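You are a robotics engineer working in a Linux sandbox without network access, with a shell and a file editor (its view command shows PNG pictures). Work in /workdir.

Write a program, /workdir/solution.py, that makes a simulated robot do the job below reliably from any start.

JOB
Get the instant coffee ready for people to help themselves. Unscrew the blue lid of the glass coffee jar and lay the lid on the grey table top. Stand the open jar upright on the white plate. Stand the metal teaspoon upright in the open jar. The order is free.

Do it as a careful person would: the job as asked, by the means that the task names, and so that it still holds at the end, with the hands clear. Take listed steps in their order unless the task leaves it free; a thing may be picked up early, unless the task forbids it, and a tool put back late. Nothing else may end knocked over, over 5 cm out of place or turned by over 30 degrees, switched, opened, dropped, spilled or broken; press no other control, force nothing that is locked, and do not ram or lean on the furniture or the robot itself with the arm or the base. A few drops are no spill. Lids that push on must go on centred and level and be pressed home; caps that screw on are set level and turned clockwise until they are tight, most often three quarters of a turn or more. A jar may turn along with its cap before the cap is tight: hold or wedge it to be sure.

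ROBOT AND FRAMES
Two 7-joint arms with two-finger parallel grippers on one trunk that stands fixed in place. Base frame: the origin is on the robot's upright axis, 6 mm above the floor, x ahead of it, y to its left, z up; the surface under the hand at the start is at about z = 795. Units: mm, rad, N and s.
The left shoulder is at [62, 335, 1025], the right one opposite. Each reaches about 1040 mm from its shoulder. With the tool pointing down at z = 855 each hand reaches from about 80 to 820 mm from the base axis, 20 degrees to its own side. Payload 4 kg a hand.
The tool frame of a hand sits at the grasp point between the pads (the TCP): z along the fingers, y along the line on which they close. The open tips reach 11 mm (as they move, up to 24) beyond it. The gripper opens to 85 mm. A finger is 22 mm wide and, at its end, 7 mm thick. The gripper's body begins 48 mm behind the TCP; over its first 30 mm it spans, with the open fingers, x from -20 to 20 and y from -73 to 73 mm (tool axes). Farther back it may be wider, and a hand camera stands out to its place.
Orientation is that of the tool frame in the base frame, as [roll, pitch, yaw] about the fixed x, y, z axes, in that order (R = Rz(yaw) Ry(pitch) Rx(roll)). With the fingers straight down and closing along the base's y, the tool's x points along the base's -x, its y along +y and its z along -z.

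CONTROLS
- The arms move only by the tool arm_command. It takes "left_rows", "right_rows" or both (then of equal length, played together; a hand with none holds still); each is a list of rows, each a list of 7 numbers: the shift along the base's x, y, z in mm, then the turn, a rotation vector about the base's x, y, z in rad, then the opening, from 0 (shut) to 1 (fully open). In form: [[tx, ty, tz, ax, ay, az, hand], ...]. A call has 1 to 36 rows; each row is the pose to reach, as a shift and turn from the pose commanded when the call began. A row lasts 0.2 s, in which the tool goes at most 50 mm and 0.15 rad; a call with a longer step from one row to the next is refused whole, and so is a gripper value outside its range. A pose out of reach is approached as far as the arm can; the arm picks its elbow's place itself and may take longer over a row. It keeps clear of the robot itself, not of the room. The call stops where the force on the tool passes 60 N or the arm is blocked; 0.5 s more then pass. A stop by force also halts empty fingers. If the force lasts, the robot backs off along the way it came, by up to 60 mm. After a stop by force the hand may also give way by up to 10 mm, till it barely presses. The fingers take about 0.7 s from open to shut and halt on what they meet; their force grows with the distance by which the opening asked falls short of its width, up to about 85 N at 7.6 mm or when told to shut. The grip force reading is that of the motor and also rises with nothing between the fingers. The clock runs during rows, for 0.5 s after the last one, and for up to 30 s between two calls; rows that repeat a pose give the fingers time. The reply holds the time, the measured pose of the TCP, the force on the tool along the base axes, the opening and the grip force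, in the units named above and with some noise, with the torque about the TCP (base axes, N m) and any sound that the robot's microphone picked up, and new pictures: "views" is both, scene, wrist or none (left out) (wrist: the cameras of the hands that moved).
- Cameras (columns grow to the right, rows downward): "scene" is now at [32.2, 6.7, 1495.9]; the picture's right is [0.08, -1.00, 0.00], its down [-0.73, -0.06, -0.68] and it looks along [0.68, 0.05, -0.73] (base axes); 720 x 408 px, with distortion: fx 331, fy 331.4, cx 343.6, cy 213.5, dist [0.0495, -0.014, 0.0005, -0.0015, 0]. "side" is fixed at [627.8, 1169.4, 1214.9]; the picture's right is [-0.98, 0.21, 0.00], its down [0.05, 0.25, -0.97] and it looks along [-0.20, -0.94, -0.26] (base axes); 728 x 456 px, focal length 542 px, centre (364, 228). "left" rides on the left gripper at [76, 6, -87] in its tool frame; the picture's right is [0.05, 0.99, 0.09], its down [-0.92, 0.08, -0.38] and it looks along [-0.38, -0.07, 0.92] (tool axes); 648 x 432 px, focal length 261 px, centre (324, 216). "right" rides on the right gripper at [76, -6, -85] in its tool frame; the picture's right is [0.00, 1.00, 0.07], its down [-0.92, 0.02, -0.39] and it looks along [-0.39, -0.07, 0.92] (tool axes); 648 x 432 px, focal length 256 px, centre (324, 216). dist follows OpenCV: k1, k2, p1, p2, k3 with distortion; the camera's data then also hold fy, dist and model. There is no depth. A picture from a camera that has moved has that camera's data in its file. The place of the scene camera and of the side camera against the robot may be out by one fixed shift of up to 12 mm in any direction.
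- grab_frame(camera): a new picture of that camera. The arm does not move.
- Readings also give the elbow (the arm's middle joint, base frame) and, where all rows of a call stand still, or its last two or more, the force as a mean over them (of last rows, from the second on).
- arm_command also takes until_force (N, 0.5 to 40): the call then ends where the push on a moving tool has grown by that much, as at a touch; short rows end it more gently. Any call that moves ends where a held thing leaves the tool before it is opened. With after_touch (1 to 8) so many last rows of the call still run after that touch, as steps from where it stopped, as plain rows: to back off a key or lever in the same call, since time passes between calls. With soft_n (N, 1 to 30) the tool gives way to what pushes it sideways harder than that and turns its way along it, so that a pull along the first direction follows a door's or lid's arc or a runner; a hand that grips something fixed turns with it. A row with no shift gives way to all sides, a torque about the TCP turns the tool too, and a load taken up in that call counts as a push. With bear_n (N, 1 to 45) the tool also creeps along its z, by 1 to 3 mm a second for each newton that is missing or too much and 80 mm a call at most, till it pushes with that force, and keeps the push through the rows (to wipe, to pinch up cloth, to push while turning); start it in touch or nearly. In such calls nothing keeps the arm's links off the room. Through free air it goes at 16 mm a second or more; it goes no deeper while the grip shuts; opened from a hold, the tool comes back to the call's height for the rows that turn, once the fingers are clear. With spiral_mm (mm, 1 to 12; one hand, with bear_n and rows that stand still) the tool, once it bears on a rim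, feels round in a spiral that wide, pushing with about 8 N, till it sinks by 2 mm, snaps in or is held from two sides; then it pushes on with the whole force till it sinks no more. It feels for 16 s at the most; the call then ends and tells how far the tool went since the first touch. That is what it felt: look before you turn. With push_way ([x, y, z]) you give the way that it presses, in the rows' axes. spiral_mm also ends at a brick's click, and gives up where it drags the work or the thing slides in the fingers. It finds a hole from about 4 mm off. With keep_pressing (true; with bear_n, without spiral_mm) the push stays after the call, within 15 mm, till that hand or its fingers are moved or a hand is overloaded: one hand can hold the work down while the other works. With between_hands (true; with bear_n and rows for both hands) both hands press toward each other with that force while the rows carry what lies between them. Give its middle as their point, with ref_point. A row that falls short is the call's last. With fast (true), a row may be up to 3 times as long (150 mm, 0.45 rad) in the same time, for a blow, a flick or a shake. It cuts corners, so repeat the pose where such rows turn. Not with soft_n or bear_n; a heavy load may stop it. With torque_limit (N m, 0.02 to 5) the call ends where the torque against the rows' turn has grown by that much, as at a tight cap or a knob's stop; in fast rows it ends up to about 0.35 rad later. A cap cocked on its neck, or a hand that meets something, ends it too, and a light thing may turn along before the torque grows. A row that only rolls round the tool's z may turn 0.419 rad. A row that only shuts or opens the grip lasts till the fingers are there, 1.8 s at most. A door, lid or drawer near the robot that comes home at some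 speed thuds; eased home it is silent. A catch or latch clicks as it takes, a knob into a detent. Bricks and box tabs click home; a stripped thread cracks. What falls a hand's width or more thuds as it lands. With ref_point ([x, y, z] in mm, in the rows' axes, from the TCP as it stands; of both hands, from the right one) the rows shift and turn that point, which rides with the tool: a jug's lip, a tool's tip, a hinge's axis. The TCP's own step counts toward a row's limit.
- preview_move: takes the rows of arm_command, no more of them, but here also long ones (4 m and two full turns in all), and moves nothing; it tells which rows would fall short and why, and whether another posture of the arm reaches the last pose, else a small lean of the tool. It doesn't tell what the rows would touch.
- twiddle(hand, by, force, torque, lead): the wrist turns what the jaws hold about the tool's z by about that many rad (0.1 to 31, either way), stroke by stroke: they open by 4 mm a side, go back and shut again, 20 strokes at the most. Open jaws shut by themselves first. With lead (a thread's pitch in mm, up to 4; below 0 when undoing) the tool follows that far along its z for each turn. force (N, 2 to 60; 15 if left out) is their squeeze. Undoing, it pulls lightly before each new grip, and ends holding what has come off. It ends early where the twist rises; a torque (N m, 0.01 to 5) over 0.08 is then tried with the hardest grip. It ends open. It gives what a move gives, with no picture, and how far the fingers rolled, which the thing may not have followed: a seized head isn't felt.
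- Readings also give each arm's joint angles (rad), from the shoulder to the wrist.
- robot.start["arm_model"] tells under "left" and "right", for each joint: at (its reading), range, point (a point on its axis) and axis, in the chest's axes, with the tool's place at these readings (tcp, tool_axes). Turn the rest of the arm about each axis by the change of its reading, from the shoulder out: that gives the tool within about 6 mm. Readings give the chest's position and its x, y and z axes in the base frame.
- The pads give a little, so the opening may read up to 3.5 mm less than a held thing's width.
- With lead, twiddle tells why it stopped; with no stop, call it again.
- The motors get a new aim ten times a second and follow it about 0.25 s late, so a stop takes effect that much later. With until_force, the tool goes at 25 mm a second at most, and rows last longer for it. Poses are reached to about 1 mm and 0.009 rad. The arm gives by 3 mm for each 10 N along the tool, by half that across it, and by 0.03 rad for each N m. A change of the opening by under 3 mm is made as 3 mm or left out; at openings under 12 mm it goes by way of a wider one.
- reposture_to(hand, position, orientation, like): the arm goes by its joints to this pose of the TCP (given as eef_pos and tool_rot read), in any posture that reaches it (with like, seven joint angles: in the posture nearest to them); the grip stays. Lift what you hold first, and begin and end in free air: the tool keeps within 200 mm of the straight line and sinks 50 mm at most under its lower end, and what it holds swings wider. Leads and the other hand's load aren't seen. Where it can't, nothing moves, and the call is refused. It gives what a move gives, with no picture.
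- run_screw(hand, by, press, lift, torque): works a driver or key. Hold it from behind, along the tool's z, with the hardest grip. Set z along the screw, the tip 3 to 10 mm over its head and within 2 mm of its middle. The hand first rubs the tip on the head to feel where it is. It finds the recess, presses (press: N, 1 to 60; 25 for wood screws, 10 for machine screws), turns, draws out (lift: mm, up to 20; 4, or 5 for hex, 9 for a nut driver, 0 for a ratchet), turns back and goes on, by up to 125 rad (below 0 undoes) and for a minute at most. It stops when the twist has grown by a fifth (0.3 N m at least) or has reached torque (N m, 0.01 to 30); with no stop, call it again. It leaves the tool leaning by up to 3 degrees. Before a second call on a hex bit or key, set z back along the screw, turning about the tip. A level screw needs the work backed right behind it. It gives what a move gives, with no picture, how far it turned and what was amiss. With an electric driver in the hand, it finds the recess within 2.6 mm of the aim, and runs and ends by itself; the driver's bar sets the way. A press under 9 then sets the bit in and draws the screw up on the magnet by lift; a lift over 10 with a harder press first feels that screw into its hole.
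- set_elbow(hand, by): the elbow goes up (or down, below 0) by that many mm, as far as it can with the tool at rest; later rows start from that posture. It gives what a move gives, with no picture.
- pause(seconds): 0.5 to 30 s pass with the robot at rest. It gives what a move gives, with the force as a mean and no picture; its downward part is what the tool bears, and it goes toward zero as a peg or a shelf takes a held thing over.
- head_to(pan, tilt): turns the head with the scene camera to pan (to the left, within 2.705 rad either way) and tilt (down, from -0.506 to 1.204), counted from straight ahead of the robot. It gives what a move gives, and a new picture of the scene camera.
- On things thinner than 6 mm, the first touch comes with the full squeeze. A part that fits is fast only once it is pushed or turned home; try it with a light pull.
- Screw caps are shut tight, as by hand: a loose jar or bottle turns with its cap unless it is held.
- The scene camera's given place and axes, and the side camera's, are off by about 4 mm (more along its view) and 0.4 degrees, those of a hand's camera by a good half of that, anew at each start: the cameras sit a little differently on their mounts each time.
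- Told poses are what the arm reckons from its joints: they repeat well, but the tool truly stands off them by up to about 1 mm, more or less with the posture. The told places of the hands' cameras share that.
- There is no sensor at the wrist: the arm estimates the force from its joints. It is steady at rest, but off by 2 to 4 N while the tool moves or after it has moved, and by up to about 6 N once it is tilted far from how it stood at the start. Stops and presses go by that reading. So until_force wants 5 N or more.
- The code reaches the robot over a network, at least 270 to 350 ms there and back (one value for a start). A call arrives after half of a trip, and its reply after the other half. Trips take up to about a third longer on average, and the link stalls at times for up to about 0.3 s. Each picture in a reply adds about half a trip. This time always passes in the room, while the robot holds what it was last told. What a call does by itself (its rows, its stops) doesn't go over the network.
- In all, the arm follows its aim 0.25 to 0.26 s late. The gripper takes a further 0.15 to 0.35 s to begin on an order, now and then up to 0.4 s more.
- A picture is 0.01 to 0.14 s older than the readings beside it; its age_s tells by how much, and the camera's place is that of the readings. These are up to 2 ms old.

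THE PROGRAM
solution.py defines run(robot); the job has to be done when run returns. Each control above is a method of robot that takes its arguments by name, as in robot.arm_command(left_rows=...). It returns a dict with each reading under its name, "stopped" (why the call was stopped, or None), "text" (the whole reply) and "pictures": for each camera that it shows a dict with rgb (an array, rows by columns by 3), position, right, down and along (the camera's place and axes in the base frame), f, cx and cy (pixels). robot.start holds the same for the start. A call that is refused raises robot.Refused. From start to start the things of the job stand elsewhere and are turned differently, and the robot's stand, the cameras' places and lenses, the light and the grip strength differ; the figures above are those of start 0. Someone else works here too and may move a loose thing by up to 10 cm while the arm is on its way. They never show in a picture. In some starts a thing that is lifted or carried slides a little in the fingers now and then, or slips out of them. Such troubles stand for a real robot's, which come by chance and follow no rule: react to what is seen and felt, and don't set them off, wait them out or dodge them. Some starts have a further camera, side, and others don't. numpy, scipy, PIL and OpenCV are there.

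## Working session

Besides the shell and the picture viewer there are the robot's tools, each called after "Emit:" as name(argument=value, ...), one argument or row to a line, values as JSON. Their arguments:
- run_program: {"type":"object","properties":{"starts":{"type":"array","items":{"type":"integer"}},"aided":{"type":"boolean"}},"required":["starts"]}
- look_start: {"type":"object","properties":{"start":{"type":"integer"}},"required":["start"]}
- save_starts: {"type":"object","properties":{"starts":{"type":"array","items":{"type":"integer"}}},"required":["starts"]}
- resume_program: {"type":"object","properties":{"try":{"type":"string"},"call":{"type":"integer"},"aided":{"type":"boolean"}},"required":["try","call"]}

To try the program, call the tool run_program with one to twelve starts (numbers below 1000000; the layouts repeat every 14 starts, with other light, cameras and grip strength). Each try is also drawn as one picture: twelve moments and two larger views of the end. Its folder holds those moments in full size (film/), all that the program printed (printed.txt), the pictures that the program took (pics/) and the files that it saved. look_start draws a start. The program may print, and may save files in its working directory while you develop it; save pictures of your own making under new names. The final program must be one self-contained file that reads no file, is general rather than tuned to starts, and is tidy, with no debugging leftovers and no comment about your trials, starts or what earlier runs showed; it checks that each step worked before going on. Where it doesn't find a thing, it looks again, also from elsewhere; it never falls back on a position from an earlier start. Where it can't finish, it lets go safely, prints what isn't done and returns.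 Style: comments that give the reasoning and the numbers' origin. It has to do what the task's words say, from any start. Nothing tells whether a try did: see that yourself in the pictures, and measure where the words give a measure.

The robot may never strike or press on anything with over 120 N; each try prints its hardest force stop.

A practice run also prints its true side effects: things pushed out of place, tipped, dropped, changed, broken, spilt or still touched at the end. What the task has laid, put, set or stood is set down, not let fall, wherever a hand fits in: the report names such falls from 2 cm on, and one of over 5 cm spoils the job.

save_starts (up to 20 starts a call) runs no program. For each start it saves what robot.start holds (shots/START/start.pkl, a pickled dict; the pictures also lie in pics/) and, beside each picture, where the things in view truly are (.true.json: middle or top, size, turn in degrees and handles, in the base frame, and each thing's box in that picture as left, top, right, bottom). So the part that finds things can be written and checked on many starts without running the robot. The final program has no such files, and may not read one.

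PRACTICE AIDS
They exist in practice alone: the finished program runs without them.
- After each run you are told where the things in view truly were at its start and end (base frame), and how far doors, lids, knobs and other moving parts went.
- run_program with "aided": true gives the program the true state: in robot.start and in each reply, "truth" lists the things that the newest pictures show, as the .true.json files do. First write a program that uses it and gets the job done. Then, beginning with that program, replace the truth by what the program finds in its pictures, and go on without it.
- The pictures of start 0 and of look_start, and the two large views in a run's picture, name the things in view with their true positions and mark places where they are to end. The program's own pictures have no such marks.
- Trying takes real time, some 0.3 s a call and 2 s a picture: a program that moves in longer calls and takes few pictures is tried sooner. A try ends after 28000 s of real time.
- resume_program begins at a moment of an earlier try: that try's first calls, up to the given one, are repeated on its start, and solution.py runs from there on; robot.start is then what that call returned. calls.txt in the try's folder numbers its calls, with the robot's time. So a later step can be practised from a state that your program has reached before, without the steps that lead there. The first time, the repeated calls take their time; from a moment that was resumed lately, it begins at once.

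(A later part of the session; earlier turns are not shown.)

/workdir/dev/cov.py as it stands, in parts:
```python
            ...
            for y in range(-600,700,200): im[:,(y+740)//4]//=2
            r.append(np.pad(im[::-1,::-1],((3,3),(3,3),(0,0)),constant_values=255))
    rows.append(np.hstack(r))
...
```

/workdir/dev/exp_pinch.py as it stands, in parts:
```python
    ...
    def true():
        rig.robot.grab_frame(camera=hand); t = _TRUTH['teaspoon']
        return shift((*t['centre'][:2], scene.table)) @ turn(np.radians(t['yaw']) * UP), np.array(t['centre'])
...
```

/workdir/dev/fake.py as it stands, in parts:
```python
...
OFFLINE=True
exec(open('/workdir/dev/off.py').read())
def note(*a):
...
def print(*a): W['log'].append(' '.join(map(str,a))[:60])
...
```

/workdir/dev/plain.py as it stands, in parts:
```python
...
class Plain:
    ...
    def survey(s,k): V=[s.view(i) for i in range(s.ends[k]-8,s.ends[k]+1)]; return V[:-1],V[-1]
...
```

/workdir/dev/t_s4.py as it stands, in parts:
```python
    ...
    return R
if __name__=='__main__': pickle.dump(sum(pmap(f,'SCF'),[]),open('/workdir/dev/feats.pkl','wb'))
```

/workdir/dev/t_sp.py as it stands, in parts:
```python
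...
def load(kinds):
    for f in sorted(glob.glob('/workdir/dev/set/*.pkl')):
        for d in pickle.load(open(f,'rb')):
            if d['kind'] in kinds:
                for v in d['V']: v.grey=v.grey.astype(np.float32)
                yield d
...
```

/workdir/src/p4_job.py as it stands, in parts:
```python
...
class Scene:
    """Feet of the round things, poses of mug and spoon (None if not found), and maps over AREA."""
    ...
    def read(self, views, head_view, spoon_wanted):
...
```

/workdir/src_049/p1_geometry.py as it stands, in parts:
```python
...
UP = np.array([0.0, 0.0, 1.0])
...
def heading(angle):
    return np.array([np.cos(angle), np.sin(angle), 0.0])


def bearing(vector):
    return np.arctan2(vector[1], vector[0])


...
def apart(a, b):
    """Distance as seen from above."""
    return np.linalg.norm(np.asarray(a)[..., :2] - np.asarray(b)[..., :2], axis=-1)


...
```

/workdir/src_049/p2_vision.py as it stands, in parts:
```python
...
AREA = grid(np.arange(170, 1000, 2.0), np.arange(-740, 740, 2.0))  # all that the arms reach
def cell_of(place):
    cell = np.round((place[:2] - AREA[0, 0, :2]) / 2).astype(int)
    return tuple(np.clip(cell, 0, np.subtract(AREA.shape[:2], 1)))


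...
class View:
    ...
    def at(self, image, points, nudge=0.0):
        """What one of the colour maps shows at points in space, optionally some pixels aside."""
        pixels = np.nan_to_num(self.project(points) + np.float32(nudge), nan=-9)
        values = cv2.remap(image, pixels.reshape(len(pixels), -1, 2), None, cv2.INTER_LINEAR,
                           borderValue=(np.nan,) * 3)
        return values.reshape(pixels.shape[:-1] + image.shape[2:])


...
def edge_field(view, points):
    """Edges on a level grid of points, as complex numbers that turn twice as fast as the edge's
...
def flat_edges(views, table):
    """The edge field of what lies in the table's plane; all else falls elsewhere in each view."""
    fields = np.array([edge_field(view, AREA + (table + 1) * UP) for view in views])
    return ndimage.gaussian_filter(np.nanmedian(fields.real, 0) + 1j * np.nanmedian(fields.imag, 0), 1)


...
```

```bash
cd /workdir && sed -n 520,914p src/p4_job.py
```

```text
            break
        scene.plate = seen
        note("close_in", "plate", scene)
        scene.publish()
        if apart(rig.held(hand)[:3, 3], scene.plate) < 10:
            set_jar_down(rig, scene, hand, scene.table + PLATE_FLOOR)
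            return
    # Here the jar may hang over the plate's rim, so it goes back to near where it came from.
    for foot in sorted(free_feet(rig, scene), key=lambda foot: apart(foot, scene.jar))[:100:10]:
        if carry_jar(rig, scene, hand, foot):
            break
    raise Setback("the plate is not where the jar can be taken")


def serve_jar(rig, scene):
    """Open the jar if it is shut, and stand it on the plate."""
    hand, azimuth, route = plan_jar(rig, scene)
    note("plan_jar", hand, azimuth, route)
    legs = [(foot, apart(foot, before) > 0) for before, foot in zip([scene.jar] + route, route)]
    take_jar(rig, scene, hand, azimuth)
    scene.begun = True
    for foot, carried in legs:
        if carried and apart(foot, scene.plate) < PLATE_WELL:
            jar_to_plate(rig, scene, hand)
        elif carried:
            if not carry_jar(rig, scene, hand, foot):
                raise Setback("the jar cannot be carried on in this grip")
            set_jar_down(rig, scene, hand, scene.table)
        if scene.jar_shut():
            unscrew(rig, scene, OTHER[hand])
            if not lay_lid(rig, scene):
                break
    leave_jar(rig, scene, hand)
    if rig.holder("lid"):  # this arm was in the lid's way
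        rig.travel(hand, stand_pose(hand, STANDS[-1]))
        move_lid(rig, scene)


# ---------------------------------------------------------------------------------------------
# The spoon
# ---------------------------------------------------------------------------------------------

# Where to pinch the spoon's edges, from the handle's end, and each place's drawback in rad of lean. At
# 62 mm the handle arches high on either face. The ends are for a spoon that lies hard by another thing.
PINCHES = {62: 0.0, 76: 0.3, 116: 1.0, 35: 1.0, 10: 1.3}
BITE = 26  # how much of the handle the second hand takes; this leaves 25 mm between the hands
BITE_OPENING = 40


def handle_grip(angle, facing):
    """In the spoon's frame: the grip on the handle's flat faces, fingers along it or at that angle."""
    tips = make_pose((BITE - SPOON_LENGTH / 2, 0, 3), heading(0), facing * heading(np.pi / 2))
    return backed(tips @ turn((0, angle, 0), (0, 0, -BITE / 2)), tip_reach(0))


def insertion(rig, hand, jar, spoon_in_tool):
    """Poses that lead the spoon from over the mouth down to 9 mm over the jar's floor; or None.

    Where the reach asks for it, the spoon leans about the mouth's middle, less and less as the
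    bowl goes deeper: it has 20 mm to the wall. The last pose draws the open fingers out again.
    """
    mouth, poses = jar + JAR_HEIGHT * UP, []
    # Deeper than this, the links behind the fingers would meet the rim; sooner if they stand askew.
    bottom = JAR_HEIGHT - JAR_FLOOR - 9 - 25 * abs(spoon_in_tool[0, 0])
    for depth in (-30, 30, 70, 110, bottom - 20):
        middle = 7 if depth < 50 else 3  # over the spoon's underside: first of the bowl, then of the fingers
        tip = make_pose(placed(spoon_in_tool, (SPOON_LENGTH / 2, 0, middle)), spoon_in_tool[:3, 0], heading(0))
        upright = make_pose(mouth - depth * UP, -UP, rig.outward(hand, mouth)) @ np.linalg.inv(tip)
        poses.append(rig.leaning(hand, upright, min(0.55, 20 / max(depth, 1)), mouth))
    if rig.arms[hand].follow(poses) is None:
        return None
    along = poses[-1][:3, :3] @ spoon_in_tool[:3, 0]
    return poses + [shift(20 * along) @ poses[-1]]


def handover(rig, scene, giver, spoon_in_tool, angle, margin):
    """Poses for the giving hand (offer, away) and the taking hand (ready, grip); or None.

    With the spoon slanting, bowl down, both hands can come from above and meet low over the table.
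    """
    taker = OTHER[giver]
    if angle is None:
        return None
    taking_hand = placed(spoon_in_tool @ handle_grip(angle, SIDE[taker]), np.vstack(hand_parts(BITE_OPENING)))
    if cKDTree(taking_hand).query(np.vstack(hand_parts(pinch_opening(spoon_in_tool))))[0].min() < margin:
        return None
    for height, slope, swing, x, y in itertools.product((45, 130, 220), (0.8, 1.1, 0.5), (0, 0.5, -0.5),
                                                        (500, 420, 580), (0, 120, -120)):
        toward = heading(SIDE[taker] * np.pi / 2 + swing)
        along = -toward * np.cos(slope) - UP * np.sin(slope)
        middle = (x, y, scene.table + height + np.sin(slope) * SPOON_LENGTH / 2)
        spoon = make_pose(middle, UP * np.cos(slope) - toward * np.sin(slope), along)
        offer, grip = spoon @ np.linalg.inv(spoon_in_tool), spoon @ handle_grip(angle, SIDE[taker])
        giving, taking = [offer, backed(offer, 100)], [backed(grip, 100), grip]
        if (rig.gap(placed(spoon, SHAPES["spoon"]), ("table",)) > 35 and
                rig.feasible(giver, giving, BITE_OPENING, 35) and rig.feasible(taker, taking, BITE_OPENING, 35)):
            return giving, taking
    return None


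def grip_angle(rig, scene, hand):
    """The least angle between fingers and handle with which the hand reaches into the jar; or None."""
    return next((angle for angle in (0, 0.1, 0.2, 0.3, 0.4)
                 if insertion(rig, hand, scene.jar + 8 * rig.outward(hand, scene.jar),
                              np.linalg.inv(handle_grip(angle, SIDE[hand])))), None)


def pinch_opening(spoon_in_tool):
    """What leaves each finger 7 mm beside the handle or the bowl, whichever lies between them."""
    place = placed(np.linalg.inv(spoon_in_tool), tip_reach(0) * UP)[0] + SPOON_LENGTH / 2
    return 22 if place < SPOON_NECK else 43


def pinches(rig, scene, hand):
    """Ways to pick the spoon up, as (effort, poses from above down), the least effort first. After
    two misses at one place, the others get their turn."""
    floor = scene.spoon[2, 3]
    under = ("table", "plate") if floor > scene.table + 1 else ("table",)
    ways = []
    for place, drawback in PINCHES.items():
        spot = placed(scene.spoon, (place - SPOON_LENGTH / 2, 0, 0))
        drawback += 4 * (scene.misses_near(spot, 20) // 2)
        ways += [(lean + drawback, lean, spot) for lean in np.arange(0, 0.56, 0.05)]
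    for effort, lean, spot in sorted(ways, key=lambda way: way[0]):
        across = bearing(rig.outward(hand, spot)) + np.pi / 2
        grips = [turn(-lean * heading(across + aside), spot)
                 @ backed(make_pose(spot, -UP, facing * scene.spoon[:3, 0]), tip_reach(0))
                 for facing in (1, -1) for aside in np.arange(8 if lean else 1) * np.pi / 4]
        for grip in sorted(grips, key=lambda grip: rig.strain(hand, [grip])):
            opening = pinch_opening(np.linalg.solve(grip, scene.spoon))
            lowest = placed(grip, np.vstack(hand_parts(opening)))[:, 2].min()
            grip = shift((floor - lowest) * UP) @ grip  # a leaning hand lands on a corner
            poses = [rig.leaning(hand, backed(grip, 90), 0.5), shift(20 * UP) @ grip, grip]
            if rig.feasible(hand, poses, opening, 2, under) and rig.feasible(hand, poses[:1], FULL_OPENING, 15):
                yield effort, poses


def best_pinch(rig, scene, hand):
    """Effort and poses of the hand's best way to pick the spoon up. A pinch that it cannot be passed on
    from means laying it down again first, which counts as much as 2 rad of lean."""
    angle, best = grip_angle(rig, scene, OTHER[hand]), (np.inf, None)
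    for effort, poses in pinches(rig, scene, hand):
        if effort > best[0]:
            break
        if handover(rig, scene, hand, np.linalg.solve(poses[-1], scene.spoon), angle, 14):
            return effort + angle, poses
        best = min(best, (effort + 2, poses), key=lambda option: option[0])
    return best


def reach_spoon(rig, scene):
    """Bring the better placed hand over the spoon. Gives the hand and the poses down to the pinch."""
    effort, hand = min((best_pinch(rig, scene, hand)[0], hand) for hand in SIDE)
    if not np.isfinite(effort):
        raise Setback("no hand can get at the spoon")

    def plan():
        return best_pinch(rig, scene, hand)[1]

    def see():  # print scores up to 0.04; the spoon 0.05 or more, but on bold print or the plate as little as 0.02
        spot = scene.spoon[:3, 3]
        for pose, score in find_spoons([rig.look(hand)], around(spot) & (scene.inside > 0), scene.ground):
            if score > (0.02 if apart(pose[:3, 3], spot) < 15 or scene.on_plate(spot) else 0.045):
                return pose
        return None

    rig.travel(OTHER[hand], stand_pose(OTHER[hand], STANDS[-1]))
    return hand, close_in(rig, scene, hand, "spoon", plan, see)


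def pick_spoon(rig, scene):
    for scene.spoon in scene.spoons:
        try:
            hand, (over, near, grip) = reach_spoon(rig, scene)
            break
        except Setback as setback:
            print("Setback:", setback)
            scene.look_alikes.append(scene.spoon[:3, 3])
    else:
        scene.poor_surveys += 1
        raise Setback("the spoon was not picked up")
    tips = placed(grip, tip_reach(0) * UP)
    # The tips shut just clear of the table. After a miss they brush it: on its face, the spoon lies lower.
    clearance = -1 if scene.misses_near(tips, 20) else 1.5
    scene.missed_pinches.append(tips)
    rig.grip(hand, pinch_opening(np.linalg.solve(grip, scene.spoon)))
    rig.travel(hand, over)
    rig.move(hand, between(over, near, 4)[2:3], 25.0)
    if rig.move(hand, [near], 4.0, TOUCH_FORCE) or not rig.feel(hand, -36 * UP):
        raise Setback("the fingers did not find the table beside the spoon")
    rig.move(hand, [shift(clearance * UP) @ rig.tool(hand)])
    if not rig.take(hand, "spoon", scene.spoon):
        raise Setback("the fingers missed the spoon")
    scene.missed_pinches.pop()
    scene.look_alikes += [spoon[:3, 3] for spoon in scene.spoons if apart(spoon[:3, 3], tips) > SPOON_LENGTH]
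    rig.move(hand, [near, over], 20.0)


def lay_spoon(rig, scene, hand):
    """Lay the spoon down where the hand that is farther from the jar can pinch it from straight above."""
    shoulder = max((arm.shoulder for arm in rig.arms.values()), key=lambda shoulder: apart(scene.jar, shoulder))
    place, facing = rig.held(hand)[:3, 3], bearing(rig.held(hand)[:, 0])
    costs = apart(AREA, place) + 5 * np.maximum(0, apart(AREA, shoulder) - 680) + 5 * np.maximum(0, 30 - scene.room)
    costs[(scene.inside < 90) | (apart(AREA, place) < 50)] = np.inf
    for _, foot, radius, _ in rig.obstacles[1:]:
        costs[apart(AREA, foot) < radius + SPOON_LENGTH / 2 + 10] = np.inf
    for spot, yaw in itertools.product(cheapest(costs), sorted(np.arange(-3, 3, 0.5), key=abs)):
        spoon = shift(spot + scene.table * UP) @ turn((facing + yaw) * UP)
        grip = spoon @ np.linalg.inv(rig.loads[hand][1])
        over, near = rig.above(hand, grip, 90), shift(20 * UP) @ grip
        if rig.feasible(hand, [over, near, grip], BITE_OPENING, 15):
            rig.travel(hand, over)
            if not rig.move(hand, [near], 4.0, TOUCH_FORCE):
                rig.feel(hand, -36 * UP)
            rig.release(hand, BITE_OPENING)
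            rig.move(hand, [near, over], 20.0)
            return
    raise Setback("there is no room to lay the spoon down")


def pass_spoon(rig, giver, giving, taking):
    """Tells whether the other hand got the handle. Either way, the empty hand then goes to rest."""
    taker, (offer, away), (ready, grip) = OTHER[giver], giving, taking
    rig.travel(giver, offer)
    rig.grip(taker, BITE_OPENING)
    rig.travel(taker, ready)
    rig.move(taker, [backed(grip, BITE + 15)], 25.0)
    passed = not rig.move(taker, [grip], 5.0, TOUCH_FORCE) and rig.take(taker, "spoon", rig.held(giver))
    empty, way_out = (giver, away) if passed else (taker, ready)
    rig.release(empty, BITE_OPENING)
    rig.move(empty, [way_out], 20.0)
    rig.travel(empty, stand_pose(empty, STANDS[-1]))
    return passed


def sight_spoon(rig, hand):
    """The spoon may have swung between the pads, so the other hand looks at its face."""
    other, spoon = OTHER[hand], rig.held(hand)
    pivot = np.array([(BITE - SPOON_LENGTH) / 2, 0, 0])

    def see(view):  # the right swing scores 0.07 or more, the others under 0.05
        fits = [fit_spoon([view], spoon @ turn(swing * UP, pivot)) for swing in np.arange(-0.6, 0.61, 0.15)]
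        note("held", [(np.linalg.solve(spoon, pose)[:2, 3], score) for pose, score in fits])
        pose, score = max(fits, key=lambda fit: fit[1])
        return pose if score > 0.06 else None

    face = spoon[:3, 2] * np.sign(spoon[:3, 2] @ -rig.outward(other, spoon[:3, 3]))
    seen = watch(rig, other, spoon[:3, 3], bearing(face), (0.6, 0.35, 0.9), (200, 280, 360), see)
    if seen is not None:  # a slide along the handle is left out: it is the hand that must stop at the rim
        slide = (placed(np.linalg.solve(seen, spoon), pivot) - pivot) * heading(0)
        rig.loads[hand] = ("spoon", np.linalg.solve(rig.tool(hand), seen @ shift(slide)))


def sight_mouth(rig, scene, hand):
    """Check that the jar is under the spoon. This look and the survey are each good to about 4 mm."""
    seen = find_clear_jar([rig.look(hand)], apart(AREA, scene.jar) < JAR_RADIUS, scene.jar[2])
    if scene.confirms_jar(seen, 9):
        scene.put_jar((seen + scene.jar) / 2)
        note("close_in", "jar", scene)


def way_up(rig, hand, way_down):
    return [pose for pose in way_down[:0:-1] if pose[2, 3] > rig.tool(hand)[2, 3]] + way_down[:1]


def lower_spoon(rig, scene, hand, poses):
    if rig.move(hand, poses[1:2], 4.0, TOUCH_FORCE):
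        raise Setback("the spoon met the jar's rim")
    sight_mouth(rig, scene, hand)
    scene.spoon_in_jar = True  # with its bowl in the mouth, it can slip nowhere else
    # A touch near the end is the jar's floor. Before that it is the coffee, which gets a second push.
    for _ in range(2):
        below = [pose for pose in poses[2:] if pose[2, 3] < rig.tool(hand)[2, 3]]
        if not rig.move(hand, below, 4.0, 5) or rig.tool(hand)[2, 3] < poses[-1][2, 3] + 25:
            # Opened wider than 16 mm, the fingers would press on the neck.
            rig.leave(hand, "spoon", way_up(rig, hand, poses[2:]), 10)
            return
    raise Setback("the spoon did not go down into the jar")


def stand_spoon(rig, scene, hand):
    def plan():
        poses = insertion(rig, hand, scene.jar, rig.loads[hand][1]) if rig.holder("spoon") else None
        if poses is None:
            raise Setback("the spoon cannot be brought over the jar")
        return poses

    rig.travel(hand, plan()[0])
    sight_spoon(rig, hand)
    sight_mouth(rig, scene, hand)
    poses = plan()
    rig.move(hand, poses[:1], 10.0)
    try:
        lower_spoon(rig, scene, hand, poses)
    finally:  # out by the same way, with the spoon if it is still held
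        scene.spoon_in_jar &= not rig.holder("spoon")
        rig.move(hand, way_up(rig, hand, poses), 8.0)


def serve_spoon(rig, scene):
    if not rig.holder("spoon"):
        pick_spoon(rig, scene)
    hand = rig.holder("spoon")
    if hand and rig.loads[hand][1][2, 0] < 0.7:  # it lies across the fingers, not along them
        poses = handover(rig, scene, hand, rig.loads[hand][1], grip_angle(rig, scene, OTHER[hand]), 8)
        if poses is None or not pass_spoon(rig, hand, *poses):
            lay_spoon(rig, scene, hand)
            raise Setback("the spoon could not be passed on as it was held")
    if not rig.holder("spoon"):
        raise Setback("the spoon has slipped out")
    stand_spoon(rig, scene, rig.holder("spoon"))


# ---------------------------------------------------------------------------------------------
# The job
# ---------------------------------------------------------------------------------------------

ROUNDS = 28
TRIES = 12  # for each step: a thing may slip from the fingers several times running


def clear_hands(rig, scene):
    """From any state to the hands at rest. The jar is set down; a lid or spoon stays in hand."""
    hands = sorted(SIDE, key=lambda hand: -rig.tool(hand)[2, 3])  # the upper one first
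    for hand in hands:
        if rig.holder("jar") == hand:
            set_jar_down(rig, scene, hand, scene.table)
            leave_jar(rig, scene, hand)
        elif hand not in rig.loads and rig.asked[hand] == 0:
            rig.release(hand, FULL_OPENING if rig.width(hand) > 40 else rig.width(hand) + 10)
        if scene.table is not None:
            scene.publish()
        if min(rig.gap(np.vstack(rig.parts(hand)[:-1])), rig.arm_gap(hand, [rig.angles(hand)])) < 30:
            way_out = (rig.leaning(hand, backed(rig.tool(hand), distance), 0.3) for distance in (80, 60, 40, 20))
            rig.move(hand, [next((pose for pose in way_out if pose is not None), rig.tool(hand))], 15.0)
    for hand in hands:
        rig.travel(hand, stand_pose(hand, STANDS[-1]))
        if hand not in rig.loads and rig.width(hand) < FULL_OPENING - 1:
            rig.release(hand)


def missing_steps(rig, scene):
    """What is not done, each with its step, or with None where the step cannot be begun.
    A thing that is still in hand is dealt with first."""
    found = scene.jar is not None and scene.plate is not None
    opened = found and not scene.jar_shut()
    lid_loose = opened and scene.lid is not None
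    plate_free = found and not (lid_loose and scene.on_plate(scene.lid))
    served = opened and scene.on_plate(scene.jar, WELL_PLAY)
    steps = (
        ("lid", "the lid was not laid on the table top", scene.lid_on_table(), lid_loose, move_lid),
        ("jar", "the jar does not stand open on the plate", served, plate_free, serve_jar),
        ("spoon", "the spoon was not stood in the jar", scene.spoon_in_jar, served and scene.spoons, serve_spoon))
    return {text: step if opened and rig.holder(name) or ready and not rig.loads else None
            for name, text, done, ready, step in steps if not done}


def put_down_loads(rig, scene):
    """On giving up: lower whatever is still in hand until it touches, and let go there."""
    for hand in list(rig.loads):
        rest = rig.tool(hand)
        rig.move(hand, [shift((scene.table - rest[2, 3]) * UP) @ rest], 5.0, TOUCH_FORCE)
        rig.release(hand)
        rig.move(hand, [rest])


def run(robot):
    rig = Rig(robot)
    scene = Scene(rig)
    rig.call("head_to", pan=0.0, tilt=0.95)  # the whole table is then in the head's picture
    missing, tried = {"the table could not be surveyed": None}, []
    for round_number in range(ROUNDS):
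        try:
            clear_hands(rig, scene)
            scene.survey(not scene.spoon_in_jar and not rig.holder("spoon"))
            note("survey", scene)
            missing = missing_steps(rig, scene)
            if not missing:
                print("Done: the lid lies on the table, and the jar stands on the plate with the spoon in it.")
                return
            ready = [step for step in missing.values() if step and tried.count(step) < TRIES]
            step = min(ready, key=tried.count, default=None)
            tried.append(step)
            if round_number == ROUNDS - 1 or tried[-len(ELSEWHERE):] == [None] * len(ELSEWHERE):
                break  # no round is left to check a step, or no survey from any stand has shown a way on
            if step:
                step(rig, scene)
        except (Setback, robot.Refused) as setback:
            print("Setback:", setback)
    for last_resort in (put_down_loads, clear_hands):
        try:
            last_resort(rig, scene)
        except (Setback, robot.Refused) as setback:
            print("Setback:", setback)
    print("Not done:", "; ".join(missing))
```

```bash
cd /workdir && cat dev/off.py; cat > /tmp/r105.py <<'E'
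exec(open('/workdir/dev/plain.py').read())
P=Plain('050_start105')
print(len(P.ends),[(i,os.path.basename(P.F[i])) for i in P.close])
class R: 
    def holder(s,n): return None
sc=Scene(R())
for k in range(3):
    V,H=P.survey(k)
    sc.read(V,H,True); sc.begun=True
    print(k,sc.table,[(np.round(p[:3,3]),round(np.degrees(bearing(p[:,0])))) for p in sc.spoons])
E
python /tmp/r105.py 2>&1 | tail -40
```

```text
import pickle,glob,time,sys,os
for f in sorted(glob.glob('/workdir/src/p[0-9]*.py')): exec(compile(open(f).read(),f,'exec'))
np.set_printoptions(precision=1,suppress=True,linewidth=200)
def survey_data(s,use=(0,1,2)):
    st=pickle.load(open(f'/workdir/shots/{s}/start.pkl','rb')); arms={h:Arm(st,h) for h in SIDE}
    sh=[pickle.load(open(f,'rb')) for f in sorted(glob.glob(f'/workdir/runs/011_start{s}/shot*.pkl'))]
    th={t['name']:t for r in sh for t in r['truth']}
    P=[(400,340,1200,12),(520,140,1200,16),(640,340,1180,25)]; V=[]; err={}
    def tool(h,i): x,y,z,t=P[i]; t=np.radians(t); return make_pose((x,SIDE[h]*y,z),(np.sin(t),0,-np.cos(t)),np.array([1.,0,0]))
    def cam(c): return make_pose(c['position'],c['along'],np.array(c['right']))
    def real(h,c):
        T=shift(st[h+'_eef_pos']); T[:3,:3]=Rotation.from_euler('xyz',st[h+'_tool_rot']).as_matrix()
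        return cam(c)@np.linalg.inv(cam(st['pictures'][h]))@T
    for j,h in enumerate(SIDE):
        err[h]=camera_error([(sh[2*i+j]['pictures'][h],real(h,sh[2*i+j]['pictures'][h])) for i in use])
    for i in use:
        scr=[p for h in SIDE for p in arms[h].parts(arms[h].solve(tool(h,i)),hand_parts(85))]
        for j,h in enumerate(SIDE):
            c=sh[2*i+j]['pictures'][h]; V.append(View(c,[p for k,p in enumerate(scr) if k not in(11*j+7,11*j+8)],tool(h,i)[:3,:3]@err[h]))
    return V,View(sh[6]['pictures']['scene'],scr),th,err

VERB=False
def _f(x):
    if isinstance(x,(float,np.floating)): return '%.2f'%x
    if isinstance(x,(list,tuple)): return '('+' '.join(map(_f,x))+')'
    return str(x)
def note(*a):
    if VERB: print('   note',*map(_f,a))
def tfoot(t): return np.array(t['centre'][:2]+[t['foot_top_z'][0]])
17 [(9, '032_left.png'), (10, '034_left.png'), (11, '040_right.png'), (12, '064_right.png'), (22, '103_right.png'), (32, '132_right.png'), (33, '137_left.png'), (43, '163_right.png'), (44, '165_right.png'), (45, '170_left.png'), (55, '193_left.png'), (56, '198_right.png'), (66, '221_right.png'), (76, '245_left.png'), (77, '250_right.png'), (87, '274_right.png'), (88, '276_right.png'), (98, '301_right.png'), (108, '324_right.png'), (118, '347_left.png'), (119, '351_right.png'), (129, '376_right.png'), (130, '380_left.png'), (131, '385_right.png'), (141, '407_left.png'), (142, '411_right.png')]
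0 802.0 [(array([515., 359., 802.]), 85), (array([516.,  76., 802.]), 80)]
1 802.0 [(array([516., 363., 802.]), 88)]
2 802.0 [(array([518., 366., 802.]), 89), (array([508., 452., 802.]), -79)]
```

```bash
cd /workdir && cat > /tmp/r105.py <<'E'
exec(open('/workdir/dev/plain.py').read())
P=Plain('050_start105')
class R: 
    def holder(s,n): return None
sc=Scene(R())
VERB=True
V,H=P.survey(0)
sc.read(V,H,True)
print('inside at spoon',sc.inside[cell_of(np.array([661,-301.]))])
ims=[]
g=np.nanmedian([v.at(v.light,AREA+sc.table*UP) for v in V],0)
im=np.clip(np.nan_to_num(np.exp(g))*140,0,255).astype(np.uint8)
im[np.abs(sc.inside)<2]=(255,0,0)
f=np.abs(flat_edges(V,sc.table)); f=np.dstack([np.clip(np.nan_to_num(f)*500,0,255).astype(np.uint8)]*3); f[np.abs(sc.inside)<1]=(255,0,0)
cv2.imwrite('/tmp/a.png',np.hstack([im[::-1,::-1],f[::-1,::-1]])[...,::-1])
E
python /tmp/r105.py 2>&1 | grep -v Warn | tail -40
```

```text
   note table 1.00 [535.7 481.4   0. ]
   note lid [639.5 -32.5 942. ] 0.80 0.86
   note rim [748. 178.   0.] 0.88
   note lid [639.5 -32.2 942.2] 0.80 0.87
   note spoons (([514.8 359.1] 85.43 0.16) ([515.7  75.6] 80.15 0.08) ([670.  113.3] -54.09 0.06))
inside at spoon -183.50780160839906
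```

View /tmp/a.png

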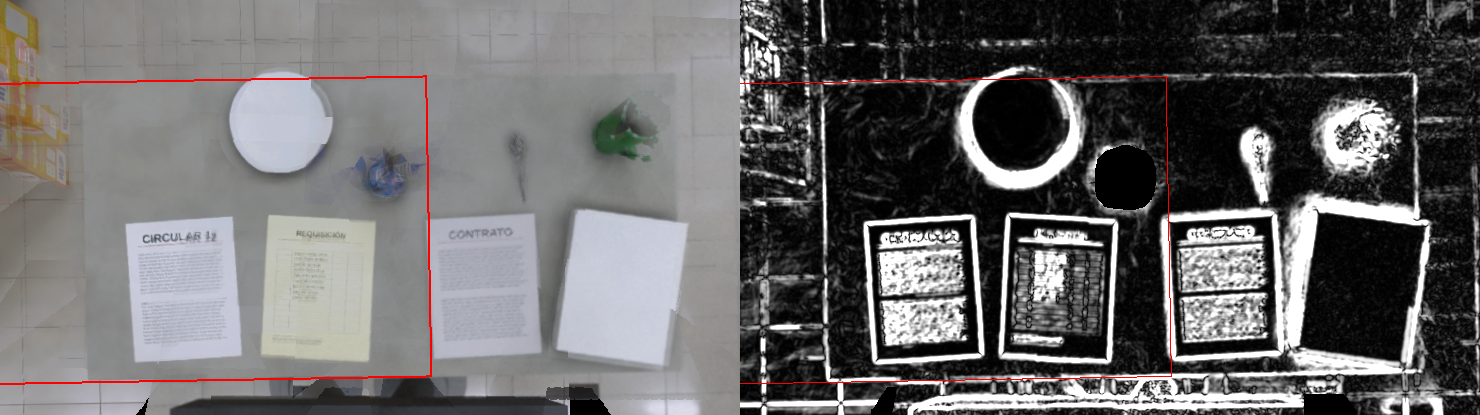

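```bash
cd /workdir && ls runs | awk -F_ '{a[$1]=a[$1]" "substr($2,6)} END{for(k in a) print k":"a[k]}' | sort | tail -32; ls shots | sort -n | tr '\n' ' '; grep -n "TABLE_" src/p1_geometry.py; cat shots/0/pics/*scene.true.json | head -c 1500
```

```text
017: 20 25 28 29 30 31 32 33
018: 25
019: 34 35 36 37 38 39 40 41 42 43
020: 35 36 37 38 41 42 43
021: 21 25 29 34 35 38 40 41
022: 29
023: 29
024: 37
025: 29
026: 44 45 46 47 48 49 50 51 52 53 54 55
027: 51
028: 51
029: 51
030: 51
031: 37 41 46 47 51 55
032: 55
033: 55
034: 55
035: 55
036: 55
037: 55
038: 55
039: 55
040: 34 38 40 46 47 55
041: 56 57 58 59 60 61 62 63 64 65 66 67
042: 68 69 70 71 72 73 74 75 78 80 81 82
043: 82
044: 33 44 49 82
047: 33 39 49 54 66
048: 33 39 82
049: 83 84 85 86 87 88 89 90 91 92 93 94
050: 100 101 102 103 104 105 106 95 96 97 98 99
0 1 2 3 4 5 6 7 8 9 10 11 12 13 14 15 16 17 18 19 45 48 50 52 53 54 56 57 58 59 60 61 62 63 64 65 66 67 68 69 70 71 72 73 74 75 78 80 81 33:TABLE_DEPTH, TABLE_WIDTH = 600, 1200
34:TABLE_GUESS = 795  # the top's height as the task gives it; the survey measures it
{"time_s": 0.0, "things": [{"name": "coffee jar", "centre": [738.0, 64.0, 876.0], "size": [80.0, 80.0, 163.0], "yaw": -178.0, "tilt": 0, "foot_top_z": [794.0, 957.0], "box": [329, 159, 358, 203]}, {"name": "sorting table top", "top": [524.0, 60.0, 795.0], "size": [1160.0, 560.0], "yaw": -85.0}, {"name": "side plate", "centre": [694.0, 361.0, 804.0], "size": [200.0, 197.0, 20.0], "yaw": 163.0, "tilt": 0, "foot_top_z": [794.0, 814.0], "box": [204, 171, 275, 219]}, {"name": "teaspoon", "centre": [661.0, -61.0, 802.0], "size": [140.0, 29.0, 14.0], "yaw": 92.0, "tilt": 0, "foot_top_z": [794.0, 809.0], "handles": [[662.0, -81.0, 801.0]], "box": [361, 209, 410, 218]}, {"name": "original contract", "centre":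 [461.0, -126.0, 796.0], "size": [216.0, 279.0, 4.0], "yaw": -76.0, "tilt": 0, "foot_top_z": [794.0, 798.0], "box": [358, 228, 482, 344]}, {"name": "requisition form", "centre": [394.0, 180.0, 795.0], "corners": [[532.0, 290.0, 795.0], [253.0, 287.0, 795.0], [255.0, 71.0, 795.0], [534.0, 74.0, 795.0]], "top_z": 796.0, "own_corners": [[253.0, 287.0, 795.0], [255.0, 71.0, 795.0], [534.0, 74.0, 795.0], [532.0, 290.0, 795.0]], "lies_open": 1.0, "box": [214, 244, 333, 362]}, {"name": "lid", "centre": [738.0, 64.0, 948.0], "size": [66.0, 65.0, 26.0], "yaw": -178.0, "tilt": 0, "foot_top_z": [935.0, 961.0], "box": [331, 142, 356, 164]}]}
```

Emit:
save_starts(
  starts=[82,83,84,85,86,87,88,89,90,91,92,93,94,95,96,97,98,99,100,101],
)

```text
shots/82: start.pkl, pics/000_scene.true.json, pics/000_right.true.json, pics/000_left.true.json, pics/000_side.true.json
shots/83: start.pkl, pics/000_scene.true.json, pics/000_right.true.json, pics/000_left.true.json, pics/000_side.true.json
shots/84: start.pkl, pics/000_scene.true.json, pics/000_right.true.json, pics/000_left.true.json, pics/000_side.true.json
shots/85: start.pkl, pics/000_scene.true.json, pics/000_right.true.json, pics/000_left.true.json, pics/000_side.true.json
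shots/86: start.pkl, pics/000_scene.true.json, pics/000_right.true.json, pics/000_left.true.json, pics/000_side.true.json
shots/87: start.pkl, pics/000_scene.true.json, pics/000_right.true.json, pics/000_left.true.json, pics/000_side.true.json
shots/88: start.pkl, pics/000_scene.true.json, pics/000_right.true.json, pics/000_left.true.json, pics/000_side.true.json
shots/89: start.pkl, pics/000_scene.true.json, pics/000_right.true.json, pics/000_left.true.json, pics/000_side.true.json
shots/90: start.pkl, pics/000_scene.true.json, pics/000_right.true.json, pics/000_left.true.json, pics/000_side.true.json
shots/91: start.pkl, pics/000_scene.true.json, pics/000_right.true.json, pics/000_left.true.json, pics/000_side.true.json
shots/92: start.pkl, pics/000_scene.true.json, pics/000_right.true.json, pics/000_left.true.json, pics/000_side.true.json
shots/93: start.pkl, pics/000_scene.true.json, pics/000_right.true.json, pics/000_left.true.json, pics/000_side.true.json
shots/94: start.pkl, pics/000_scene.true.json, pics/000_right.true.json, pics/000_left.true.json, pics/000_side.true.json
shots/95: start.pkl, pics/000_scene.true.json, pics/000_right.true.json, pics/000_left.true.json, pics/000_side.true.json
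shots/96: start.pkl, pics/000_scene.true.json, pics/000_right.true.json, pics/000_left.true.json, pics/000_side.true.json
shots/97: start.pkl, pics/000_scene.true.json, pics/000_right.true.json, pics/000_left.true.json, pics/000_side.true.json
shots/98: start.pkl, pics/000_scene.true.json, pics/000_right.true.json, pics/000_left.true.json, pics/000_side.true.json
shots/99: start.pkl, pics/000_scene.true.json, pics/000_right.true.json, pics/000_left.true.json, pics/000_side.true.json
shots/100: start.pkl, pics/000_scene.true.json, pics/000_right.true.json, pics/000_left.true.json, pics/000_side.true.json
shots/101: start.pkl, pics/000_scene.true.json, pics/000_right.true.json, pics/000_left.true.json, pics/000_side.true.json
```

Emit:
save_starts(
  starts=[102,103,104,105,106,44,46,47,49,51,55,34,35,36,37,38,39,40,41,42],
)

```text
shots/102: start.pkl, pics/000_scene.true.json, pics/000_right.true.json, pics/000_left.true.json, pics/000_side.true.json
shots/103: start.pkl, pics/000_scene.true.json, pics/000_right.true.json, pics/000_left.true.json, pics/000_side.true.json
shots/104: start.pkl, pics/000_scene.true.json, pics/000_right.true.json, pics/000_left.true.json, pics/000_side.true.json
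shots/105: start.pkl, pics/000_scene.true.json, pics/000_right.true.json, pics/000_left.true.json, pics/000_side.true.json
shots/106: start.pkl, pics/000_scene.true.json, pics/000_right.true.json, pics/000_left.true.json, pics/000_side.true.json
shots/44: start.pkl, pics/000_scene.true.json, pics/000_right.true.json, pics/000_left.true.json, pics/000_side.true.json
shots/46: start.pkl, pics/000_scene.true.json, pics/000_right.true.json, pics/000_left.true.json, pics/000_side.true.json
shots/47: start.pkl, pics/000_scene.true.json, pics/000_right.true.json, pics/000_left.true.json, pics/000_side.true.json
shots/49: start.pkl, pics/000_scene.true.json, pics/000_right.true.json, pics/000_left.true.json, pics/000_side.true.json
shots/51: start.pkl, pics/000_scene.true.json, pics/000_right.true.json, pics/000_left.true.json, pics/000_side.true.json
shots/55: start.pkl, pics/000_scene.true.json, pics/000_right.true.json, pics/000_left.true.json, pics/000_side.true.json
shots/34: start.pkl, pics/000_scene.true.json, pics/000_right.true.json, pics/000_left.true.json, pics/000_side.true.json
shots/35: start.pkl, pics/000_scene.true.json, pics/000_right.true.json, pics/000_left.true.json, pics/000_side.true.json
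shots/36: start.pkl, pics/000_scene.true.json, pics/000_right.true.json, pics/000_left.true.json, pics/000_side.true.json
shots/37: start.pkl, pics/000_scene.true.json, pics/000_right.true.json, pics/000_left.true.json, pics/000_side.true.json
shots/38: start.pkl, pics/000_scene.true.json, pics/000_right.true.json, pics/000_left.true.json, pics/000_side.true.json
shots/39: start.pkl, pics/000_scene.true.json, pics/000_right.true.json, pics/000_left.true.json, pics/000_side.true.json
shots/40: start.pkl, pics/000_scene.true.json, pics/000_right.true.json, pics/000_left.true.json, pics/000_side.true.json
shots/41: start.pkl, pics/000_scene.true.json, pics/000_right.true.json, pics/000_left.true.json, pics/000_side.true.json
shots/42: start.pkl, pics/000_scene.true.json, pics/000_right.true.json, pics/000_left.true.json, pics/000_side.true.json
```

```bash
cd /workdir && nproc; mkdir -p /tmp/tab; cat > dev/tabcache.py <<'E'
exec(open('/workdir/dev/plain.py').read())
from multiprocessing import Pool
cv2.setNumThreads(1)
def one(name):
    s=int(name.split('start')[1])
    try:
        T=None
        for f in glob.glob(f'/workdir/shots/{s}/pics/*.true.json'):
            for t in json.load(open(f))['things']:
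                if t['name']=='sorting table top': T=t
        P=Plain(name); out=[]
        for k in (0,len(P.ends)-1):
            V,H=P.survey(k); table=T['top'][2]+1
            F=np.array([edge_field(v,AREA+table*UP) for v in V+[H]]).astype(np.complex64)
            pickle.dump((F,T),open(f'/tmp/tab/{s}_{min(k,1)}.pkl','wb'))
        return name,T['top'],T['yaw']
    except Exception as e: return name,repr(e)
names=[os.path.basename(d) for r in ('019','026','041','042','049','050') for d in sorted(glob.glob(f'/workdir/runs/{r}_*'))]
R=Pool(4).map(one,names)
print([r for r in R if len(r)==2]); A=np.array([r[1]+[(r[2]+90+90)%180-90] for r in R if len(r)==3]); print(len(A),A.min(0),A.max(0))
E
time python dev/tabcache.py 2>&1 | tail; du -sh /tmp/tab
```

```text
2
[('019_start43', 'TypeError("\'NoneType\' object is not subscriptable")')]
69 [ 454. -125.  790.   -7.] [621.  92. 808.   5.]
2.9G	/tmp/tab
real	1m18.913s
user	2m21.691s
sys	0m11.221s
```

```bash
cd /workdir && cat > dev/tabeval.py <<'E'
exec(open('/workdir/dev/off.py').read())
from multiprocessing import Pool
cv2.setNumThreads(1)
offsets=np.arange(-1300,1300,4)
def prep(F):
    field=ndimage.gaussian_filter(np.nanmedian(F[:-1].real,0)+1j*np.nanmedian(F[:-1].imag,0),1)
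    strength=np.abs(field)
    for f,size in zip(F,[5]*8+[17]):
        own=ndimage.gaussian_filter(f.real,1)
        along,across=(ndimage.maximum_filter(np.nan_to_num(sign*own,nan=1),size) for sign in (1,-1))
        strength=np.minimum(strength,np.where(field.real>0,along,across))
    return field,strength
def sides(places,directions,angle,width,counted,comb):
    w=counted*np.maximum(0,(directions*np.exp(-2j*angle)).real)
    lines,_=np.histogram(places@heading(angle),np.append(offsets-2,offsets[-1]+2),weights=w)
    lines=ndimage.uniform_filter(lines,3)-ndimage.median_filter(lines,13)
    return comb(np.roll(lines,width//8),np.roll(lines,-width//8))
def one(f):
    F,T=pickle.load(open(f,'rb')); field,strength=prep(F)
    pickle.dump((field,strength,T),open(f.replace('.pkl','.red'),'wb'))
if __name__=='__main__' and not glob.glob('/tmp/tab/*.red'): Pool(2).map(one,glob.glob('/tmp/tab/*.pkl'))
def fit(field,strength,mix,comb,limit,contain):
    st=np.nan_to_num(strength*(strength>0.1))+mix*np.nan_to_num(np.abs(field)*(np.abs(field)>0.1))
    edge=st>0; places,directions=AREA[edge],(st*field/np.abs(field))[edge]
    firm=np.nan_to_num(strength)[edge]
    R=[]
    for angle in np.radians(np.arange(-25,25,0.25)):
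        L=sides(places,directions,angle,600,1,comb)*(np.abs(offsets-490*np.cos(angle))<300)
        ahead=offsets[L.argmax()]; between=np.abs(places@heading(angle)-ahead)<300
        S=sides(places,directions,angle+np.pi/2,1200,between,comb)*(np.abs(offsets+490*np.sin(angle))<limit)
        if contain:
            m,_=np.histogram(places@heading(angle+np.pi/2),np.append(offsets-2,offsets[-1]+2),weights=between*firm*(firm>.1))
            S=S*(ndimage.uniform_filter(m,310,mode='constant')*310/m.sum())**contain
        R.append((L.max()+S.max(),angle,L,S))
    _,angle,L,S=max(R,key=lambda r:r[0])
    c=offsets[L.argmax()]*heading(angle)+offsets[S.argmax()]*heading(angle+np.pi/2)
    mg=lambda P:P[np.abs(offsets-offsets[P.argmax()])>25].max()/P.max()
    return c,np.degrees(angle),mg(L),mg(S)
COMB={'sum':lambda a,b:a+b,'sqrt':lambda a,b:(np.sqrt(np.maximum(a,0))+np.sqrt(np.maximum(b,0)))**2/2}
def ev(a):
    f,mix,comb,limit,contain=a; field,strength,T=pickle.load(open(f,'rb'))
    c,ang,ml,ms=fit(field,strength,mix,COMB[comb],limit,contain)
    return os.path.basename(f)[:-4],apart(c,np.array(T['top'])),ml,ms
if __name__=='__main__':
    files=sorted(glob.glob('/tmp/tab/*.red')); p=Pool(2)
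    for v in eval(sys.argv[1]):
        R=p.map(ev,[(f,)+v for f in files])
        print(v,'\n  bad',[(n,round(e)) for n,e,_,_ in R if e>12],'\n  long',[(n,round(m,2)) for n,e,m,_ in sorted(R,key=lambda r:-r[2])[:5]],'\n  short',[(n,round(m,2)) for n,e,_,m in sorted(R,key=lambda r:-r[3])[:7]],flush=True)
E
time python dev/tabeval.py "[(0,'sum',600,0),(0,'sqrt',600,0),(0,'sqrt',600,3),(0.3,'sqrt',600,3)]" 2>&1 | sed 's/np.float64//g' | tail -20
```

```text
(0, 'sum', 600, 0) 
  bad [('105_0', 507), ('105_1', 507), ('35_1', 579), ('57_1', 559), ('89_0', 90), ('89_1', 90)] 
  long [('35_0', (0.83)), ('35_1', (0.79)), ('57_0', (0.73)), ('105_1', (0.72)), ('74_0', (0.7))] 
  short [('35_0', (0.98)), ('105_0', (0.95)), ('105_1', (0.93)), ('89_1', (0.92)), ('57_1', (0.87)), ('89_0', (0.86)), ('57_0', (0.82))]
(0, 'sqrt', 600, 0) 
  bad [] 
  long [('37_1', (0.57)), ('51_1', (0.52)), ('35_1', (0.46)), ('35_0', (0.46)), ('37_0', (0.46))] 
  short [('105_1', (0.76)), ('89_0', (0.7)), ('105_0', (0.67)), ('57_1', (0.64)), ('89_1', (0.64)), ('74_1', (0.59)), ('35_1', (0.54))]
(0, 'sqrt', 600, 3) 
  bad [] 
  long [('37_1', (0.57)), ('35_1', (0.46)), ('35_0', (0.46)), ('37_0', (0.46)), ('51_1', (0.44))] 
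  short [('89_0', (0.65)), ('89_1', (0.58)), ('105_1', (0.56)), ('74_1', (0.51)), ('105_0', (0.5)), ('92_1', (0.43)), ('74_0', (0.43))]
(0.3, 'sqrt', 600, 3) 
  bad [] 
  long [('37_1', (0.51)), ('35_0', (0.46)), ('35_1', (0.46)), ('37_0', (0.44)), ('51_1', (0.43))] 
  short [('89_0', (0.57)), ('89_1', (0.54)), ('105_1', (0.54)), ('74_1', (0.48)), ('105_0', (0.47)), ('50_1', (0.44)), ('74_0', (0.42))]
real	5m24.536s
user	10m18.562s
sys	0m2.216s
```

```bash
cd /workdir && sed -i 's/np.arange(-25,25,0.25)/np.arange(-12,12,0.25)/' dev/tabeval.py && sed -i "s/^COMB={/COMB={'geo':lambda a,b:2*np.sqrt((np.maximum(a,0)+.3)*(np.maximum(b,0)+.3)),/" dev/tabeval.py && time python dev/tabeval.py "[(0,'sqrt',300,0),(0.3,'sqrt',300,0),(1,'sqrt',300,0),(0,'geo',300,0),(0.3,'geo',300,0),(1,'geo',300,0),(0.3,'geo',300,6)]" 2>&1 | sed 's/np.float64//g' | tail -40
```

```text
(0, 'sqrt', 300, 0) 
  bad [] 
  long [('37_1', (0.57)), ('51_1', (0.52)), ('35_1', (0.46)), ('35_0', (0.46)), ('37_0', (0.46))] 
  short [('89_0', (0.7)), ('89_1', (0.64)), ('105_1', (0.61)), ('74_1', (0.59)), ('105_0', (0.54)), ('53_1', (0.53)), ('68_1', (0.48))]
(0.3, 'sqrt', 300, 0) 
  bad [] 
  long [('37_1', (0.51)), ('51_1', (0.47)), ('35_0', (0.46)), ('35_1', (0.46)), ('37_0', (0.44))] 
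  short [('89_0', (0.61)), ('89_1', (0.59)), ('105_1', (0.58)), ('74_1', (0.56)), ('53_1', (0.54)), ('105_0', (0.51)), ('40_1', (0.46))]
(1, 'sqrt', 300, 0) 
  bad [] 
  long [('35_0', (0.47)), ('35_1', (0.46)), ('37_1', (0.45)), ('37_0', (0.42)), ('34_0', (0.41))] 
  short [('64_1', (0.62)), ('105_1', (0.55)), ('50_1', (0.54)), ('89_0', (0.54)), ('53_1', (0.54)), ('89_1', (0.53)), ('74_1', (0.52))]
(0, 'geo', 300, 0) 
  bad [('93_0', 42), ('93_1', 42)] 
  long [('93_1', (0.88)), ('93_0', (0.88)), ('65_1', (0.72)), ('51_1', (0.29)), ('35_1', (0.24))] 
  short [('74_1', (0.69)), ('74_0', (0.55)), ('64_1', (0.54)), ('68_1', (0.5)), ('40_1', (0.46)), ('92_1', (0.44)), ('50_1', (0.43))]
(0.3, 'geo', 300, 0) 
  bad [('93_0', 38), ('93_1', 38)] 
  long [('65_1', (0.96)), ('93_0', (0.88)), ('93_1', (0.76)), ('51_1', (0.48)), ('73_1', (0.32))] 
  short [('74_1', (0.66)), ('64_1', (0.62)), ('50_1', (0.56)), ('74_0', (0.53)), ('40_1', (0.45)), ('68_1', (0.42)), ('92_1', (0.41))]
(1, 'geo', 300, 0) 
  bad [('65_1', 114), ('93_0', 82), ('93_1', 82)] 
  long [('51_1', (0.63)), ('93_0', (0.53)), ('93_1', (0.53)), ('65_1', (0.47)), ('73_0', (0.4))] 
  short [('64_1', (0.75)), ('50_1', (0.65)), ('74_1', (0.63)), ('105_1', (0.52)), ('74_0', (0.51)), ('40_1', (0.45)), ('70_0', (0.44))]
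(0.3, 'geo', 300, 6) 
  bad [('93_0', 38), ('93_1', 38)] 
  long [('65_1', (0.96)), ('93_0', (0.88)), ('93_1', (0.76)), ('51_1', (0.48)), ('37_0', (0.25))] 
  short [('64_1', (0.63)), ('50_1', (0.54)), ('74_1', (0.51)), ('74_0', (0.41)), ('92_1', (0.4)), ('105_1', (0.32)), ('68_1', (0.27))]
real	4m28.124s
user	8m32.955s
sys	0m0.840s
```

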